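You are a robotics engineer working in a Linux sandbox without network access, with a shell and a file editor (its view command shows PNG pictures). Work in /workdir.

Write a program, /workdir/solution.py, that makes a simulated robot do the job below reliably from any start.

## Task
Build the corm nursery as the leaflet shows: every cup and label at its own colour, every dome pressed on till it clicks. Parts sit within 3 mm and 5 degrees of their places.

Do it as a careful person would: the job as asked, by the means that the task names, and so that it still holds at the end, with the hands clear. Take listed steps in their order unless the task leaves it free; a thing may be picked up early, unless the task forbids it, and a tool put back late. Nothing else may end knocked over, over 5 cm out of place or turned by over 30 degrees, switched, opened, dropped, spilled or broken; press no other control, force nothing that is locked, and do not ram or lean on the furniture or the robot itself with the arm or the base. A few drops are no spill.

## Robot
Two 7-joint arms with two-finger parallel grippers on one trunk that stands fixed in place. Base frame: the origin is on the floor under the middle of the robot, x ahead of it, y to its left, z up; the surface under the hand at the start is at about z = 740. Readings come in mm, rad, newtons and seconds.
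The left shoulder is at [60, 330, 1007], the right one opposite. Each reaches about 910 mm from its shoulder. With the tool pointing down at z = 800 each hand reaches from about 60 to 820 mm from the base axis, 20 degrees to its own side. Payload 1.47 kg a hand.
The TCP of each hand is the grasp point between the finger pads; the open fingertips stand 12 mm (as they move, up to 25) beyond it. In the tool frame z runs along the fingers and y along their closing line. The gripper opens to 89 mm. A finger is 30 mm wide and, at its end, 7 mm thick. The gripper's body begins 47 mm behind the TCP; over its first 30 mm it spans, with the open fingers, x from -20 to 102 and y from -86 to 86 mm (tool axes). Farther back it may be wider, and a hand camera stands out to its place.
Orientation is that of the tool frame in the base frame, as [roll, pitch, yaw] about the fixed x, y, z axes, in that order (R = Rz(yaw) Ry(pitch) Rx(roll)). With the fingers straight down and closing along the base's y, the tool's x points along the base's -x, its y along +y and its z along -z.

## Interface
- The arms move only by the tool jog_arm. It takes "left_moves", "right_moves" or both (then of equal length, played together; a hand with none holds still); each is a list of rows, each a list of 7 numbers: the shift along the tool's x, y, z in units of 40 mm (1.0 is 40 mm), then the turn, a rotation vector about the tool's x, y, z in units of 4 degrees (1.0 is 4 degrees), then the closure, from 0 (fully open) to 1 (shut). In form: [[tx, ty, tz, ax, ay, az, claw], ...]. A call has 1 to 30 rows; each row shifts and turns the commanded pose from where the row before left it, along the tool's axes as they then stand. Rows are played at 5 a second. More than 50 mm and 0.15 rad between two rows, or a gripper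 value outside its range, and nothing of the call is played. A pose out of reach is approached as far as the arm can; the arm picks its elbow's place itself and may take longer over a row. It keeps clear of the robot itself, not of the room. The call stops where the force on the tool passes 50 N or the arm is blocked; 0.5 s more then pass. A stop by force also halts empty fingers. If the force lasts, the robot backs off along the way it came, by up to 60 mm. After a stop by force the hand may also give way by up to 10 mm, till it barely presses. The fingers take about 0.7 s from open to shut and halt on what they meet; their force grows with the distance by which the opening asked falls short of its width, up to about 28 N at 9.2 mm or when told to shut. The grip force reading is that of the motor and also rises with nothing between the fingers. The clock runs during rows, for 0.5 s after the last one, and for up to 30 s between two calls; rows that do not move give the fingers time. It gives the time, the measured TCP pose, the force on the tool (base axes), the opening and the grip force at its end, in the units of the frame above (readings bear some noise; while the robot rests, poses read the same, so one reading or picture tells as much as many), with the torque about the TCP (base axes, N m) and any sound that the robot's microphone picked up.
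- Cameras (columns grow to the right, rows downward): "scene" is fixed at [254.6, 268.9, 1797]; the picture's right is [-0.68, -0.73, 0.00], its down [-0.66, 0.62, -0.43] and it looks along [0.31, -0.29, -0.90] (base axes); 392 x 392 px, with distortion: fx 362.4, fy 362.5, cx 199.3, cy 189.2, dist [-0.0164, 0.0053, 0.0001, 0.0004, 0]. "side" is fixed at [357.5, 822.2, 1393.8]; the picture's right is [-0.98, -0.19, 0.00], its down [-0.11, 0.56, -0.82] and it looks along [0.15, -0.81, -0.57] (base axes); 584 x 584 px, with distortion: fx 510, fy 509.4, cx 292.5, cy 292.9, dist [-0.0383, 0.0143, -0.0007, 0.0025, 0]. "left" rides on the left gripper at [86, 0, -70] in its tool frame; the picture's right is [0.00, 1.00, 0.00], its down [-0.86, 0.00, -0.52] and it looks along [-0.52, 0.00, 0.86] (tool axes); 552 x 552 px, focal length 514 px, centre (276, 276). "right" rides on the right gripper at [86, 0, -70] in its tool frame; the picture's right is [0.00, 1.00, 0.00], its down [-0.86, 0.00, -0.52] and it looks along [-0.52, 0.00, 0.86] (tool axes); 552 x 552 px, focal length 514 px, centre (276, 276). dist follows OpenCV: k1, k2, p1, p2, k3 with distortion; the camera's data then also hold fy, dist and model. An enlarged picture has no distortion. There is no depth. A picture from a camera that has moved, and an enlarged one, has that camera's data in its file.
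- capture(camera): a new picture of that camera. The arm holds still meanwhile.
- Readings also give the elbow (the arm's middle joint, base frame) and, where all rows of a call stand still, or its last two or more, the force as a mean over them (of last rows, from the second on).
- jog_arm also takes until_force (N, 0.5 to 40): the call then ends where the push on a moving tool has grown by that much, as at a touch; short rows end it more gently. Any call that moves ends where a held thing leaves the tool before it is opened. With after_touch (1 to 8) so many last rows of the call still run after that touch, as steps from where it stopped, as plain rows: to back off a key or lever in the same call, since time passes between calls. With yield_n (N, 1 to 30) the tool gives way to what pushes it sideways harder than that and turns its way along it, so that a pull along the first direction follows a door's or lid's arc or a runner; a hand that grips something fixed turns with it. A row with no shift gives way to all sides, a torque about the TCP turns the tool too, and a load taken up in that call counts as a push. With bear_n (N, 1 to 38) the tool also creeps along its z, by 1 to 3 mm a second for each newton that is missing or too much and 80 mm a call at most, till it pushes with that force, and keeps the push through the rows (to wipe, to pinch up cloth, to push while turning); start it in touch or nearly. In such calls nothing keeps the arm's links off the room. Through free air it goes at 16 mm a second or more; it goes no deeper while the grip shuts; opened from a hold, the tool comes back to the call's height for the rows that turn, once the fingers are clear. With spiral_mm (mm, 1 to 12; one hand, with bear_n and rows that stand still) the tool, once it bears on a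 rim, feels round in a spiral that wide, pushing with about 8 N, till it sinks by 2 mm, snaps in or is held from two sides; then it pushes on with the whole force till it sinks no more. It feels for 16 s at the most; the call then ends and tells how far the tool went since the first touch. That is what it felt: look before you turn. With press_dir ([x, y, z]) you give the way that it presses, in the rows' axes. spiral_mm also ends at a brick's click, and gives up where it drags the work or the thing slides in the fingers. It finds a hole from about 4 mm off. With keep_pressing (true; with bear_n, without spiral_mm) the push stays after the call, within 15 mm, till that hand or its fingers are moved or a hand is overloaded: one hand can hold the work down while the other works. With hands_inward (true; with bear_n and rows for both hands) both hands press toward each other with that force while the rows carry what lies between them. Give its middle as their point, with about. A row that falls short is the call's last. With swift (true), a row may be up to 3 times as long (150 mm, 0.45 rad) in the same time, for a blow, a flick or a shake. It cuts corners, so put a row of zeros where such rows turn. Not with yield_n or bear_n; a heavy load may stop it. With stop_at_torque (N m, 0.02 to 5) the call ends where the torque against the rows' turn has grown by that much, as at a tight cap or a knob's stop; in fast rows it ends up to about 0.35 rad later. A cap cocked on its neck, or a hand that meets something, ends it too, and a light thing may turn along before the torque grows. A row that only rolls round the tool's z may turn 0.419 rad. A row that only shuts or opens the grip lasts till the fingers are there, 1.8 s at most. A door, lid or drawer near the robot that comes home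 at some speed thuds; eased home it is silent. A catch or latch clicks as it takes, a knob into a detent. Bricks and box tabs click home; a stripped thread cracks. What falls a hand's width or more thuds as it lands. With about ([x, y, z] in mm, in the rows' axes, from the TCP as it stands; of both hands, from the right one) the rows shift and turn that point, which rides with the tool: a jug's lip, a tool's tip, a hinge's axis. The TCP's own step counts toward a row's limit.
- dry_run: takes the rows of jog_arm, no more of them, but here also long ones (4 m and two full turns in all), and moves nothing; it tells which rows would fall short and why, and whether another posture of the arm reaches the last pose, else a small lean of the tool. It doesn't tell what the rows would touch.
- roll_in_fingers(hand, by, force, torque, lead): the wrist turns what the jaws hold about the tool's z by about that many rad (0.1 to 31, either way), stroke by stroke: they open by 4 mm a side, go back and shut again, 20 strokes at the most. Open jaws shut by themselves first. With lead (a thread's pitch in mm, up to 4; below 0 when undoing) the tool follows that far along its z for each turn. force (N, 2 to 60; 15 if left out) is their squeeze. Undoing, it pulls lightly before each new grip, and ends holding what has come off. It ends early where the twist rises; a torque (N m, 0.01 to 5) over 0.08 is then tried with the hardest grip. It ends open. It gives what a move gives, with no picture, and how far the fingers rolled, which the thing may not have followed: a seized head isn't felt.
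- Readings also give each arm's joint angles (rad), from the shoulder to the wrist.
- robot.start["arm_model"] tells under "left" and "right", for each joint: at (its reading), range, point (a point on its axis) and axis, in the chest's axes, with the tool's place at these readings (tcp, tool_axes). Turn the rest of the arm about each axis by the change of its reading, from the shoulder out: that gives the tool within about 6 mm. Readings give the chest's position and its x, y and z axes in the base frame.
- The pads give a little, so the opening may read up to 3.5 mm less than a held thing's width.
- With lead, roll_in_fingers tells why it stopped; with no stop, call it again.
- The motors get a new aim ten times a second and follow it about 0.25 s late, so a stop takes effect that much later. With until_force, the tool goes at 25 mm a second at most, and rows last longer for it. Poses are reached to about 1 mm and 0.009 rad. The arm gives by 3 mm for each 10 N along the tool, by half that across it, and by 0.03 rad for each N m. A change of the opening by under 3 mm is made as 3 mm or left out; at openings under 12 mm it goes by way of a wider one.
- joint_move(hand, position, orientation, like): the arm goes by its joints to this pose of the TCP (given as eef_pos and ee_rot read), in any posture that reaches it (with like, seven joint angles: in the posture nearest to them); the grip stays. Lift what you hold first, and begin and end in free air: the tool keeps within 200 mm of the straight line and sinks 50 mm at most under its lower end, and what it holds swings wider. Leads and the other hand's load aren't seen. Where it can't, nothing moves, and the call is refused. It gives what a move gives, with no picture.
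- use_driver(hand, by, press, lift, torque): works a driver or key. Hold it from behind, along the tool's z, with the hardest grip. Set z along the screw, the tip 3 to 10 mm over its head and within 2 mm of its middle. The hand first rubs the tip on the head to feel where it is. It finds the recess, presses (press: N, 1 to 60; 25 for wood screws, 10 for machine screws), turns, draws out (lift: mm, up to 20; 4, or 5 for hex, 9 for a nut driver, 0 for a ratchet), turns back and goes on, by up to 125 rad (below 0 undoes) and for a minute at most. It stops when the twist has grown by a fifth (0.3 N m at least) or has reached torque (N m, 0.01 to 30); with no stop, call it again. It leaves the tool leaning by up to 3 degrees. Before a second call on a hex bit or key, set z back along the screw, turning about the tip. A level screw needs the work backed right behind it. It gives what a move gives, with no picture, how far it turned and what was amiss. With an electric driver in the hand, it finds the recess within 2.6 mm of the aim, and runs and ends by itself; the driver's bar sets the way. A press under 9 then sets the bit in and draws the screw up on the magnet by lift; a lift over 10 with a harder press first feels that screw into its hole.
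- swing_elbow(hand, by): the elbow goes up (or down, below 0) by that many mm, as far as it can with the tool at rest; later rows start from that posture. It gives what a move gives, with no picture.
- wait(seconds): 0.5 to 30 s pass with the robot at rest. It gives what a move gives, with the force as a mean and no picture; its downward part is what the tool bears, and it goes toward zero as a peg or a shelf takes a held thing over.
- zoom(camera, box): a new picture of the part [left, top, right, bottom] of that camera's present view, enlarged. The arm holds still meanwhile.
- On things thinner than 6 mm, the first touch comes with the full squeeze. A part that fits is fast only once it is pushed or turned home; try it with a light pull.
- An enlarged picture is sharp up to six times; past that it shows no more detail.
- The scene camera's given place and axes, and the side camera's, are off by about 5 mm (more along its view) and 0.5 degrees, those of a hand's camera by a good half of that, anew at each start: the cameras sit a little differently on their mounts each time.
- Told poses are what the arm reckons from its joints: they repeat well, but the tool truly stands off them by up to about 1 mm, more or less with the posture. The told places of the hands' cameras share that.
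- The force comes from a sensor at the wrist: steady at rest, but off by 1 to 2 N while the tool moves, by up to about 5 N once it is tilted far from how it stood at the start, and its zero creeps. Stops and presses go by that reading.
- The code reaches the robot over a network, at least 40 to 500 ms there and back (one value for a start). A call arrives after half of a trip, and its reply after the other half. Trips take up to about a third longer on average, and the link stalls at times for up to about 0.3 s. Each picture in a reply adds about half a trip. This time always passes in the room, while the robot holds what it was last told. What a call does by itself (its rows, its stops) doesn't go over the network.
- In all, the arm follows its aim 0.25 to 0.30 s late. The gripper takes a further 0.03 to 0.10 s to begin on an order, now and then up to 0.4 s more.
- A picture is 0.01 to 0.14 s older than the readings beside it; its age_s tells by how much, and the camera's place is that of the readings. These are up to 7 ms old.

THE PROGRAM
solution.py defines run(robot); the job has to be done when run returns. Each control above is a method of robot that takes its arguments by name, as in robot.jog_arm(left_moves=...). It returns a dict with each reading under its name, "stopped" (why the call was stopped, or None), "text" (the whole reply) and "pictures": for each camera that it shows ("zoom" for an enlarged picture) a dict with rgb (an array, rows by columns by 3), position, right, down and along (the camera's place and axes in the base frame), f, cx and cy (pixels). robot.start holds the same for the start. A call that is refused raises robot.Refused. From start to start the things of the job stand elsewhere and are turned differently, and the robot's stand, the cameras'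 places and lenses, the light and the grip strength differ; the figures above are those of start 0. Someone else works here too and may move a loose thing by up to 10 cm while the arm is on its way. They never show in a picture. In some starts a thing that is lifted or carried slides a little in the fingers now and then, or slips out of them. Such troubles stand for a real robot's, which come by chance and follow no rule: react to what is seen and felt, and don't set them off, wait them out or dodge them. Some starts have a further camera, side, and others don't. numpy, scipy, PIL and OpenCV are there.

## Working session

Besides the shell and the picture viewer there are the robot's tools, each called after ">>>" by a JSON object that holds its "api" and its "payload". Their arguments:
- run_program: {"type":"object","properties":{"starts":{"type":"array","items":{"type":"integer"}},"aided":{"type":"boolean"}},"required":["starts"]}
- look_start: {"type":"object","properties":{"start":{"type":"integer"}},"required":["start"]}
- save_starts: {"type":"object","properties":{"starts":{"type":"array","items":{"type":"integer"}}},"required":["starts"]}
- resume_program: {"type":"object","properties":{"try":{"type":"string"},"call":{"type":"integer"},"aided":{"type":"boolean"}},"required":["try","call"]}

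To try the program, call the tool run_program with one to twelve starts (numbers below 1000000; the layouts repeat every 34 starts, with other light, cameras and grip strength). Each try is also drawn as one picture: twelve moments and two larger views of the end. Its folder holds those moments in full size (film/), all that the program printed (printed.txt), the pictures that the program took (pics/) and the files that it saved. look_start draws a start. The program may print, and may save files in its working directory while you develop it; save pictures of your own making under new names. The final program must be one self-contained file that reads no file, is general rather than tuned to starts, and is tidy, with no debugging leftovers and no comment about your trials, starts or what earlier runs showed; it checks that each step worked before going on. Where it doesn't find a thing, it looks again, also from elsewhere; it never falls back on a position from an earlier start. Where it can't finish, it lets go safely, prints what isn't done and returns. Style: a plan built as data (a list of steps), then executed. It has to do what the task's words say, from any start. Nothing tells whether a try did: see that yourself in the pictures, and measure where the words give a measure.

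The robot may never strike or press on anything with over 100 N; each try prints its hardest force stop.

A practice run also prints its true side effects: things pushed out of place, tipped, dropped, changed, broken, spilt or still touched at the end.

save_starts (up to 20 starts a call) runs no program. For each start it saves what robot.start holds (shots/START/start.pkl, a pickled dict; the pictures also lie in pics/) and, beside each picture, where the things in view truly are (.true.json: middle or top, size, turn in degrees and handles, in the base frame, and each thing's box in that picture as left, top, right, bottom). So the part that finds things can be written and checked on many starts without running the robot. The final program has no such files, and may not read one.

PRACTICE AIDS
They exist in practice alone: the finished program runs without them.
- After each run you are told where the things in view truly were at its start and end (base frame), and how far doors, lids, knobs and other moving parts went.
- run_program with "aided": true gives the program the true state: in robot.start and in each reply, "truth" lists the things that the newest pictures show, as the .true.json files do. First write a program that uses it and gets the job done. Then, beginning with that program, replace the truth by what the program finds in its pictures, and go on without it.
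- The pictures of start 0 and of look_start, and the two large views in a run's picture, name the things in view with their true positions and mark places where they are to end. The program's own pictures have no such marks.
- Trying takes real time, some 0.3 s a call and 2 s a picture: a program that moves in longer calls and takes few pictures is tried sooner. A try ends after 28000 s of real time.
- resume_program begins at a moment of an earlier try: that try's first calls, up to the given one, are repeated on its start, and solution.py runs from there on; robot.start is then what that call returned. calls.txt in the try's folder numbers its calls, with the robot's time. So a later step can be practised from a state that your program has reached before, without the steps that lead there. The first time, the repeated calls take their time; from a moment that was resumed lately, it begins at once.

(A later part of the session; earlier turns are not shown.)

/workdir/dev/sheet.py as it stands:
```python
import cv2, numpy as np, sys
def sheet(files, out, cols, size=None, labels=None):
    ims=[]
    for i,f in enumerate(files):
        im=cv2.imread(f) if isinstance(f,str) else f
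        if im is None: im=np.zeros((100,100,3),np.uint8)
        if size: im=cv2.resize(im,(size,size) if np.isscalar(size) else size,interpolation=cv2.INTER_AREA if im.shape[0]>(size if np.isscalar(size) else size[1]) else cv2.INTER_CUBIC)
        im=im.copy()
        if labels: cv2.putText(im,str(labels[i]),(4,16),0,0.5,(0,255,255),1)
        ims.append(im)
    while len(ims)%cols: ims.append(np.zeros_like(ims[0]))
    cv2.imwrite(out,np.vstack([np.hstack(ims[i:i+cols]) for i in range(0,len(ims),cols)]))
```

```bash
cd /workdir; d=$(ls -d runs/* | tail -1); echo $d; head -45 $d/printed.txt | cut -c1-900
```

```text
runs/009_start8
[('nursery base', [550.0, 0.0, 750.0], False), ('deck leg', [781.0, -272.0, 760.0], False), ('deck leg', [502.0, -379.0, 760.0], False), ('deck leg', [645.0, -291.0, 760.0], False), ('deck leg', [752.0, -370.0, 760.0], False), ('cup deck', [722.0, 0.0, 754.0], False), ('white corm cup', [351.0, 107.0, 776.0], False), ('white corm cup', [528.0, 312.0, 776.0], False), ('white corm cup', [692.0, 184.0, 776.0], False), ('white name label', [427.0, 394.0, 787.0], False), ('purple corm cup', [395.0, 230.0, 776.0], False), ('purple corm cup', [593.0, 215.0, 776.0], False), ('purple corm cup', [703.0, 321.0, 776.0], False), ('purple name label', [475.0, 430.0, 787.0], False), ('clear dome', [356.0, -111.0, 767.0], False), ('clear dome', [646.0, -209.0, 767.0], False)]
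at leg t 8.2 [ 501.5 -378.8  779. ] [-0.09  0.   -0.09] F [-0.2  0.1  0.1] T [-0.01, -0.02, 0.0] op 33.6 0.1 None []
grip t 9.6 [ 501.6 -378.8  779.3] [-0.09  0.   -0.03] F [ 0.  -0.1  0. ] T [0.02, 0.01, 0.0] op 16.0 28.2 None []
lifted t 11.2 [ 502.2 -378.5  889.2] [-0.09  0.   -0.03] F [ 0.1  0.1 -0.1] T [0.0, 0.03, -0.01] op 16.0 27.9 None []
hover t 17.1 [496.3  11.9 830.9] [-0.09  0.11  0.03] F [ 0.3  0.5 -0.5] T [-0.07, 0.05, 0.01] op 16.0 27.4 None []
touch t 21.8 [496.6  11.4 785.1] [-0.21  0.   -0.09] F [ 0.  -0.2  0.3] T [0.03, 0.0, 0.0] op 16.0 28.2 stopped in row 13 (right hand): the force on the tool changed by as much as was asked; the commanded pose now lies on the row's line, as far along as the tool got ["stopped in row 13 (right hand): the force on the tool changed by as much as was asked; the commanded pose now lies on the row's line, as far along as the tool got"]
[496.6  11.4 746.1]
bear10 t 24.0 [497.3  11.6 785.1] [-0.09 -0.23  0.03] F [-1.  -0.3  9.4] T [-0.03, 0.1, 0.0] op 16.0 28.4 None []
[497.3  11.6 746.1]
bear20 t 26.2 [497.4  11.7 785. ] [-0.02 -0.29 -0.09] F [-5.3 -2.  20.7] T [-0.13, 0.26, 0.0] op 16.0 27.7 None []
[497.4  11.7 746. ]
up t 29.4 [496.3  11.7 882.7] [-0.09 -0.4   0.03] F [ 0.   0.1 -0.4] T [-0.02, 0.01, -0.01] op 27.5 0.0 None []
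at leg t 34.2 [ 644.9 -289.9  778.6] [-0.03  0.    0.03] F [-0.1  0.1 -0.1] T [0.01, -0.01, 0.0] op 33.6 0.0 None []
grip t 35.6 [ 644.9 -290.   778.3] [-0.03  0.    0.03] F [0.1 0.3 0. ] T [-0.03, 0.02, 0.0] op 16.0 27.8 None []
lifted t 37.2 [ 644.  -290.4  888.5] [-0.03  0.11  0.03] F [ 0.3 -0.3  0.1] T [0.06, 0.05, -0.01] op 16.0 28.6 None []
hover t 41.5 [620.1 -29.8 827.7] [ 0.09 -0.17  0.21] F [ 0.1  0.1 -0.1] T [0.0, 0.03, 0.0] op 16.0 27.6 None []
touch t 45.0 [620.4 -29.  796.4] [ 0.21 -0.17  0.21] F [0.  0.  0.4] T [0.0, 0.0, 0.0] op 16.0 27.7 stopped in row 5 (right hand): the force on the tool changed by as much as was asked; the commanded pose now lies on the row's line, as far along as the tool got ["stopped in row 5 (right hand): the force on the tool changed by as much as was asked; the commanded pose now lies on the row's line, as far along as the tool got"]
[620.4 -29.  757.4]
bear10 t 47.2 [621.3 -28.8 795.8] [ 0.21 -0.57  0.21] F [-1.1  0.1 10.8] T [-0.02, 0.07, 0.0] op 16.0 27.8 None []
[621.3 -28.8 756.8]
bear20 t 49.4 [622.9 -28.9 794.6] [ 0.26 -1.09  0.21] F [ 0.   0.6 20.2] T [-0.03, 0.03, 0.0] op 16.0 28.6 None []
[622.9 -28.9 755.6]
spiral t 66.3 [623.  -31.9 796.2] [ 0.38 -0.23 -0.09] F [-1.9  3.   7.4] T [0.0, 0.17, -0.02] op 16.0 28.2 None ['right hand out of reach, approached as far as the arm can: row 3 (row 3: joint 7 at its end (1 is at the shoulder); short by 0.0 mm and 0.0 rad)', 'the right tool went since the first touch: [0.0, -2.9, 1.9]']
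[623.  -31.9 757.2]
up t 70.4 [621.9 -34.4 894.2] [ 0.03 -0.11 -0.21] F [ 0.4 -0.1 -0.1] T [0.04, 0.08, -0.02] op 28.2 0.1 None ['right hand out of reach, approached as far as the arm can: row 4 (row 4: joint 7 at its end (1 is at the shoulder); short by 6.0 mm and 0.0 rad)']
at leg t 75.2 [ 753.  -369.4  778.7] [-0.09  0.11  0.02] F [0.4 0.1 0. ] T [0.01, 0.08, -0.01] op 33.9 0.0 None []
grip t 76.6 [ 753.  -369.4  778.7] [-0.09  0.11  0.02] F [ 0.2  0.  -0.2] T [0.02, 0.06, -0.01] op 16.0 28.0 None []
lifted t 78.2 [ 752.2 -369.6  888.5] [-0.09  0.11  0.02] F [ 0.2  0.2 -0.3] T [-0.01, 0.04, -0.01] op 16.0 27.7 None []
hover t 82.5 [ 498.8 -121.1  827.3] [-0.09  0.11  0.02] F [ 0.4  0.4 -0.1] T [-0.04, 0.07, 0.01] op 16.0 27.3 None []
touch t 85.3 [ 498.4 -121.   796.1] [-0.09  0.11  0.02] F [-0.3 -0.3  0. ] T [-0.01, 0.03, 0.0] op 16.0 27.8 stopped in row 5 (right hand): the force on the tool changed by as much as was asked; the commanded pose now lies on the row's line, as far along as the tool got ["stopped in row 5 (right hand): the force on the tool changed by as much as was asked; the commanded pose now lies on the row's line, as far along as the tool got"]
[ 498.4 -121.   757.1]
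bear10 t 87.5 [ 498.7 -120.9  789.6] [-0.09  0.11  0.02] F [-0.4 -0.4  0.3] T [0.02, 0.0, -0.01] op 16.0 27.5 None []
[ 498.7 -120.9  750.6]
bear20 t 89.7 [ 498.6 -120.9  784.6] [ 0.02 -0.29 -0.03] F [-7.2 -1.7 20.4] T [0.0, 0.18, 0.0] op 16.0 28.2 None []
[ 498.6 -120.9  745.6]
up t 92.9 [ 498.4 -120.9  883.9] [-0.09 -0.29 -0.03] F [ 0.3 -0.1 -0.1] T [0.04, 0.06, -0.01] op 27.5 0.2 None []
at leg t 100.0 [ 777.8 -273.5  778.2] [  0.03  10.03 179.89] F [ 0.5  0.4 -0.1] T [-0.05, 0.09, -0.01] op 33.6 0.0 None []
grip t 101.2 [ 777.2 -273.3  777.4] [  0.09  10.03 179.89] F [0.3 0.4 0.1] T [-0.05, 0.06, -0.01] op 15.7 27.0 None []
lifted t 103.0 [ 777.2 -272.6  887.9] [  0.09  10.03 179.89] F [0.3 0.2 0.1] T [-0.01, 0.06, -0.02] op 15.7 27.9 None []
hover t 107.1 [ 600.6 -122.2  827.1] [   0.09   10.03 -180.  ] F [ 0.1  0.4 -0.2] T [-0.03, 0.02, -0.01] op 15.7 27.8 None []
touch t 110.2 [ 600.7 -122.5  795.9] [  0.03  10.03 179.89] F [-0.2  0.9  0.2] T [0.02, 0.01, -0.01] op 15.7 27.1 stopped in row 5 (right hand): the force on the tool changed by as much as was asked; the commanded pose now lies on the row's line, as far along as the tool got ["stopped in row 5 (right hand): the force on the tool changed by as much as was asked; the commanded pose now lies on the row's line, as far along as the tool got"]
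[ 604.52 -122.5   757.23]
bear10 t 112.4 [ 600.8 -122.4  783.3] [  0.09  10.08 179.89] F [-4.   0.3 10.9] T [-0.04, 0.2, -0.01] op 15.7 28.2 None []
[ 604.62 -122.4   744.63]
bear20 t 114.6 [ 600.8 -122.4  783.2] [   0.09   10.6  -180.  ] F [-5.8  0.  20.4] T [-0.04, 0.23, 0.0] op 15.7 28.2 None []
```

```bash
cd /workdir; mkdir -p src; cat > src/a_head.py <<'E'
"""Builds the corm nursery: legs, deck, white cups, purple cups, domes, labels.

Lengths are in mm and angles in degrees. Places are in the robot's base frame.
"""
from dataclasses import dataclass, field, replace

import cv2
import numpy as np
from scipy.optimize import least_squares
from scipy.spatial.transform import Rotation

TABLE = 740.0
UP = np.array([0.0, 0.0, 1.0])


class Trouble(Exception):
    """A step didn't work; the text tells why."""


def vec(*values):
    return np.array(values, float)


def unit(v):
    return v / np.linalg.norm(v, axis=-1, keepdims=True)


def turn(axis, degrees):
    return Rotation.from_rotvec(np.radians(degrees) * np.asarray(axis, float)).as_matrix()


def heading(v):
    return np.degrees(np.arctan2(v[1], v[0]))


def wrap(degrees, period=360.0):
    return (degrees + period / 2) % period - period / 2


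def tool_axes(yaw, tilt):
    """Fingers down, the camera toward yaw, the tips swung toward the camera's side by tilt."""
    return turn(UP, yaw) @ turn((0, 1, 0), -tilt) @ np.diag([1.0, -1.0, -1.0])

E
cat > dev/t_survey.py <<'E'
import pickle
np.set_printoptions(precision=2,suppress=True,linewidth=200)
def run(robot):
    arms={h:Arm(robot,h) for h in('left','right')}
    for h,s in(('left',1),('right',-1)):
        arms[h].take_posture(vec(380,s*420,1130),s*10,20); 
    for h,s in(('left',1),('right',-1)):
        a=arms[h]
        for x,y in((480,330),(700,330),(700,0),(480,0)) if s==1 else ((480,-330),(700,-330),(700,-60),(480,-60)):
            R=tool_axes(0,21); p=vec(x,y,1250)-R@CAMERA_PLACE
            a.travel(p,0,21); robot.capture(camera=h)
        a.travel(vec(250,s*520,1100),s*45,0)
E
cat > src/b_arm.py <<'E'

# ---------------------------------------------------------------- the arms

FULL_OPENING = 89.0
CAMERA_PLACE = vec(86, 0, -70)
CAMERA_AXIS = unit(vec(-0.52, 0, 0.86))
ROW_SHIFT, ROW_TURN, MAX_ROWS = 35.0, 7.5, 30
WRIST_TWIST = 150.0


def tip_depth(opening):
    """How far the fingertips stand beyond the TCP."""
    swing = 35.5 - (FULL_OPENING - opening) / 2
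    return np.sqrt(55.0 ** 2 - swing ** 2) - 30.0


class Arm:
    """One arm. It keeps the commanded pose (place, yaw, tilt) and the latest readings."""

    def __init__(self, robot, side):
        self.robot, self.side = robot, side
        model = robot.start["arm_model"][side]
        joints = np.array(model["point"], float)
        tool = np.array(model["tcp"], float) - joints[5]
        along = np.array(model["tool_axes"][2], float)
        self.shoulder = joints[0] + np.array(robot.start["chest position"], float)
        self.stretch = np.linalg.norm(joints[3] - joints[1]) + np.linalg.norm(joints[5] - joints[3])
        self.wrist_back = abs(tool @ along)
        self.wrist_aside = np.linalg.norm(tool - (tool @ along) * along)
        self.read(robot.start)
        self.claw = 0.0
        self.place, self.axes = self.tcp.copy(), self.tcp_axes.copy()

    def read(self, reply):
        self.reply = reply
        self.tcp = np.array(reply[self.side + "_eef_pos"], float)
        self.tcp_axes = Rotation.from_euler("xyz", reply[self.side + "_ee_rot"]).as_matrix()
        self.force = np.array(reply[self.side + "_force"], float)
        self.opening = reply[self.side + "_opening"]
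        self.joints = reply[self.side + "_joint angles"]

    def twist(self, place, yaw):
        """The camera's side, counted from the way the arm points; the wrist can't pass 180."""
        return wrap(yaw - heading(place - self.shoulder))

    def spare_reach(self, place, yaw, tilt):
        along = tool_axes(yaw, tilt)[:, 2]
        flange = place - self.wrist_back * along - self.shoulder
        outward = unit(flange * (1, 1, 0))
        wrist = flange - self.wrist_aside * unit(outward - (outward @ along) * along)
        span = np.linalg.norm(wrist)
        return min(self.stretch - span, span - 190.0, np.linalg.norm(wrist[:2]) - 90.0)

    def reaches(self, place, yaw, tilt, spare=12.0):
        return abs(self.twist(place, yaw)) <= WRIST_TWIST and self.spare_reach(place, yaw, tilt) >= spare

    def take_posture(self, place, yaw, tilt):
        """Goes by the joints to a pose in free air, with the elbow up."""
        sign = -1 if self.side == "left" else 1
        like = [sign * np.radians(heading(place - self.shoulder)), -0.3, 0, 1.5, 0, 1.2,
                -np.radians(self.twist(place, yaw))]
        self.read(self.robot.joint_move(
            hand=self.side, position=place.tolist(), like=[float(v) for v in like],
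            orientation=Rotation.from_matrix(tool_axes(yaw, tilt)).as_euler("xyz").tolist()))
        self.place, self.axes = self.tcp.copy(), self.tcp_axes.copy()
        self.yaw, self.tilt = yaw, tilt
        print(self.side, like, self.joints)

    def jog(self, rows, **options):
        self.read(self.robot.jog_arm(**{self.side + "_moves": rows}, **options))

    def rows_through(self, poses):
        rows, place, axes = [], self.place, self.axes
        for next_place, next_axes in poses:
            shift = axes.T @ (next_place - place) / 40.0
            swing = np.degrees(Rotation.from_matrix(axes.T @ next_axes).as_rotvec()) / 4.0
            rows.append([*shift.tolist(), *swing.tolist(), self.claw])
            place, axes = next_place, next_axes
        return rows

    def travel(self, place, yaw, tilt):
        d_yaw = self.twist(place, yaw) - self.twist(self.place, self.yaw) + wrap(heading(place - self.shoulder) - heading(self.place - self.shoulder))
        n = int(np.ceil(max(np.linalg.norm(place - self.place) / ROW_SHIFT, np.hypot(d_yaw, tilt - self.tilt) / ROW_TURN, 1)))
        poses = [(self.place + (place - self.place) * s, tool_axes(self.yaw + d_yaw * s, self.tilt + (tilt - self.tilt) * s)) for s in np.arange(1, n + 1) / n]
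        for i in range(0, n, MAX_ROWS):
            part = poses[i:i + MAX_ROWS]
            self.jog(self.rows_through(part))
            self.place, self.axes = part[-1]
        self.yaw, self.tilt = yaw, tilt
        if np.linalg.norm(self.tcp - place) > 3: print('short', place, self.tcp, self.reply['text'][-300:])
E
cat src/a_head.py src/b_arm.py dev/t_survey.py > solution.py
```

```text
(no output)
```

>>> {"api": "run_program", "payload": {"starts": [34,36]}}

```text
start 34: the program ran to its end; ended at 35 s after 20 calls; force stops 0; side effects: none; picture: runs/010_start34/film.png
truly, at the start (base frame, mm): nursery base middle [390.0, -61.0, 750.0], turned -3.0 degrees; deck leg middle [612.0, -316.0, 760.0], turned 52.0 degrees; deck leg middle [356.0, -342.0, 760.0], turned -97.0 degrees; deck leg middle [817.0, -291.0, 760.0], turned -166.0 degrees; deck leg middle [822.0, -239.0, 760.0], turned 107.0 degrees; cup deck middle [726.0, 13.0, 754.0], turned -92.0 degrees; white corm cup middle [454.0, 83.0, 776.0], turned 91.0 degrees; white corm cup middle [577.0, 253.0, 776.0], turned 0.0 degrees; white corm cup middle [738.0, 206.0, 776.0], turned 178.0 degrees; white name label middle [567.0, 367.0, 787.0], turned -72.0 degrees; purple corm cup middle [319.0, 146.0, 776.0], turned -56.0 degrees; purple corm cup middle [550.0, 117.0, 776.0], turned 125.0 degrees; purple corm cup middle [766.0, 279.0, 776.0], turned 82.0 degrees; purple name label middle [624.0, 386.0, 787.0], turned -72.0 degrees; clear dome middle [523.0, -224.0, 767.0], turned -16.0 degrees; clear dome middle [603.0, -197.0, 767.0], turned 91.0 degrees
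truly, at the end (base frame, mm): nursery base middle [390.0, -61.0, 750.0], turned -3.0 degrees; deck leg middle [612.0, -316.0, 760.0], turned 52.0 degrees; deck leg middle [356.0, -342.0, 760.0], turned -97.0 degrees; deck leg middle [817.0, -291.0, 760.0], turned -166.0 degrees; deck leg middle [822.0, -239.0, 760.0], turned 107.0 degrees; cup deck middle [726.0, 13.0, 754.0], turned -92.0 degrees; white corm cup middle [454.0, 83.0, 776.0], turned 91.0 degrees; white corm cup middle [577.0, 253.0, 776.0], turned 0.0 degrees; white corm cup middle [738.0, 206.0, 776.0], turned 178.0 degrees; white name label middle [567.0, 367.0, 787.0], turned -72.0 degrees; purple corm cup middle [319.0, 146.0, 776.0], turned -56.0 degrees; purple corm cup middle [550.0, 117.0, 776.0], turned 125.0 degrees; purple corm cup middle [766.0, 279.0, 776.0], turned 82.0 degrees; purple name label middle [624.0, 386.0, 787.0], turned -72.0 degrees; clear dome middle [523.0, -224.0, 767.0], turned -16.0 degrees; clear dome middle [603.0, -197.0, 767.0], turned 91.0 degrees
left [np.float64(-0.27379648762681763), -0.3, 0, 1.5, 0, 1.2, np.float64(0.09926356242738459)] [0.503, -0.906, -0.457, 2.299, -0.473, 1.356, 0.347]
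right [np.float64(-0.27437551871148536), -0.3, 0, 1.5, 0, 1.2, np.float64(-0.09984259351205235)] [0.506, -0.908, -0.459, 2.299, -0.473, 1.36, 0.346]
short [ 644.8     0.   1153.83] [ 642.9   -1.1 1151.6] finger_force: 0.1
right_joint angles: [0.504, -0.904, -0.457, 2.297, -0.473, 1.361, 0.347]
right_elbow: [-105.1, -448.2, 1225.0]
left joints allow a turn about the tool's z of: [3.665, -2.793]
chest position: [-0.1, -0.0, 1006.9]
chest axes: [[1.0, -0.0001, 0.0], [0.0001, 1.0, 0.0], [0.0, 0.0, 1.0]]

start 36: the program ran to its end; ended at 40 s after 20 calls; force stops 0; side effects: none; picture: runs/010_start36/film.png
truly, at the start (base frame, mm): nursery base middle [426.0, -103.0, 750.0], turned 174.0 degrees; deck leg middle [763.0, -300.0, 760.0], turned -17.0 degrees; deck leg middle [718.0, -445.0, 760.0], turned -150.0 degrees; deck leg middle [668.0, -373.0, 760.0], turned 78.0 degrees; deck leg middle [408.0, -321.0, 760.0], turned -161.0 degrees; cup deck middle [713.0, -55.0, 754.0], turned -92.0 degrees; white corm cup middle [540.0, 58.0, 776.0], turned -70.0 degrees; white corm cup middle [439.0, 142.0, 776.0], turned 93.0 degrees; white corm cup middle [720.0, 166.0, 776.0], turned -20.0 degrees; white name label middle [498.0, 333.0, 787.0], turned -66.0 degrees; purple corm cup middle [492.0, 245.0, 776.0], turned -84.0 degrees; purple corm cup middle [634.0, 132.0, 776.0], turned -150.0 degrees; purple corm cup middle [806.0, 193.0, 776.0], turned 153.0 degrees; purple name label middle [553.0, 357.0, 787.0], turned -66.0 degrees; clear dome middle [488.0, -242.0, 767.0], turned 68.0 degrees; clear dome middle [603.0, -255.0, 767.0], turned 86.0 degrees
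truly, at the end (base frame, mm): nursery base middle [426.0, -103.0, 750.0], turned 174.0 degrees; deck leg middle [763.0, -300.0, 760.0], turned -17.0 degrees; deck leg middle [718.0, -445.0, 760.0], turned -150.0 degrees; deck leg middle [668.0, -373.0, 760.0], turned 78.0 degrees; deck leg middle [408.0, -321.0, 760.0], turned -161.0 degrees; cup deck middle [713.0, -55.0, 754.0], turned -92.0 degrees; white corm cup middle [540.0, 58.0, 776.0], turned -70.0 degrees; white corm cup middle [439.0, 142.0, 776.0], turned 93.0 degrees; white corm cup middle [720.0, 166.0, 776.0], turned -20.0 degrees; white name label middle [498.0, 333.0, 787.0], turned -66.0 degrees; purple corm cup middle [492.0, 245.0, 776.0], turned -84.0 degrees; purple corm cup middle [634.0, 132.0, 776.0], turned -150.0 degrees; purple corm cup middle [806.0, 193.0, 776.0], turned 153.0 degrees; purple name label middle [553.0, 357.0, 787.0], turned -66.0 degrees; clear dome middle [488.0, -242.0, 767.0], turned 68.0 degrees; clear dome middle [603.0, -255.0, 767.0], turned 86.0 degrees
left [np.float64(-0.27429406430665015), -0.3, 0, 1.5, 0, 1.2, np.float64(0.0997611391072174)] [0.503, -0.904, -0.456, 2.297, -0.473, 1.361, 0.347]
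right [np.float64(-0.27371518757128044), -0.3, 0, 1.5, 0, 1.2, np.float64(-0.09918226237184745)] [0.503, -0.902, -0.456, 2.295, -0.471, 1.361, 0.346]
```

```bash
cd /workdir; python3 -c "
import sys,glob; sys.path.insert(0,'dev')
from sheet import *
f=sorted(glob.glob('runs/010_start34/pics/0[0-9][0-9]_[lr]*.png'))[2:]
print(f)
g=sorted(glob.glob('runs/010_start36/pics/0[0-9][0-9]_[lr]*.png'))[2:]
sheet(f[:3]+f[4:7]+[g[1],g[5],g[7]],'tmp/a.png',3)
"; cat runs/010_start34/pics/004_left.json; ls runs/010_start34/pics
```

```text
['runs/010_start34/pics/005_left.png', 'runs/010_start34/pics/007_left.png', 'runs/010_start34/pics/010_left.png', 'runs/010_start34/pics/012_left.png', 'runs/010_start34/pics/016_right.png', 'runs/010_start34/pics/018_right.png', 'runs/010_start34/pics/021_right.png', 'runs/010_start34/pics/023_right.png']
000_left.json
000_left.png
000_right.json
000_right.png
000_scene.json
000_scene.png
000_side.json
000_side.png
005_left.json
005_left.png
007_left.json
007_left.png
010_left.json
010_left.png
012_left.json
012_left.png
016_right.json
016_right.png
018_right.json
018_right.png
021_right.json
021_right.png
023_right.json
023_right.pngcat: runs/010_start34/pics/004_left.json: No such file or directory
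```

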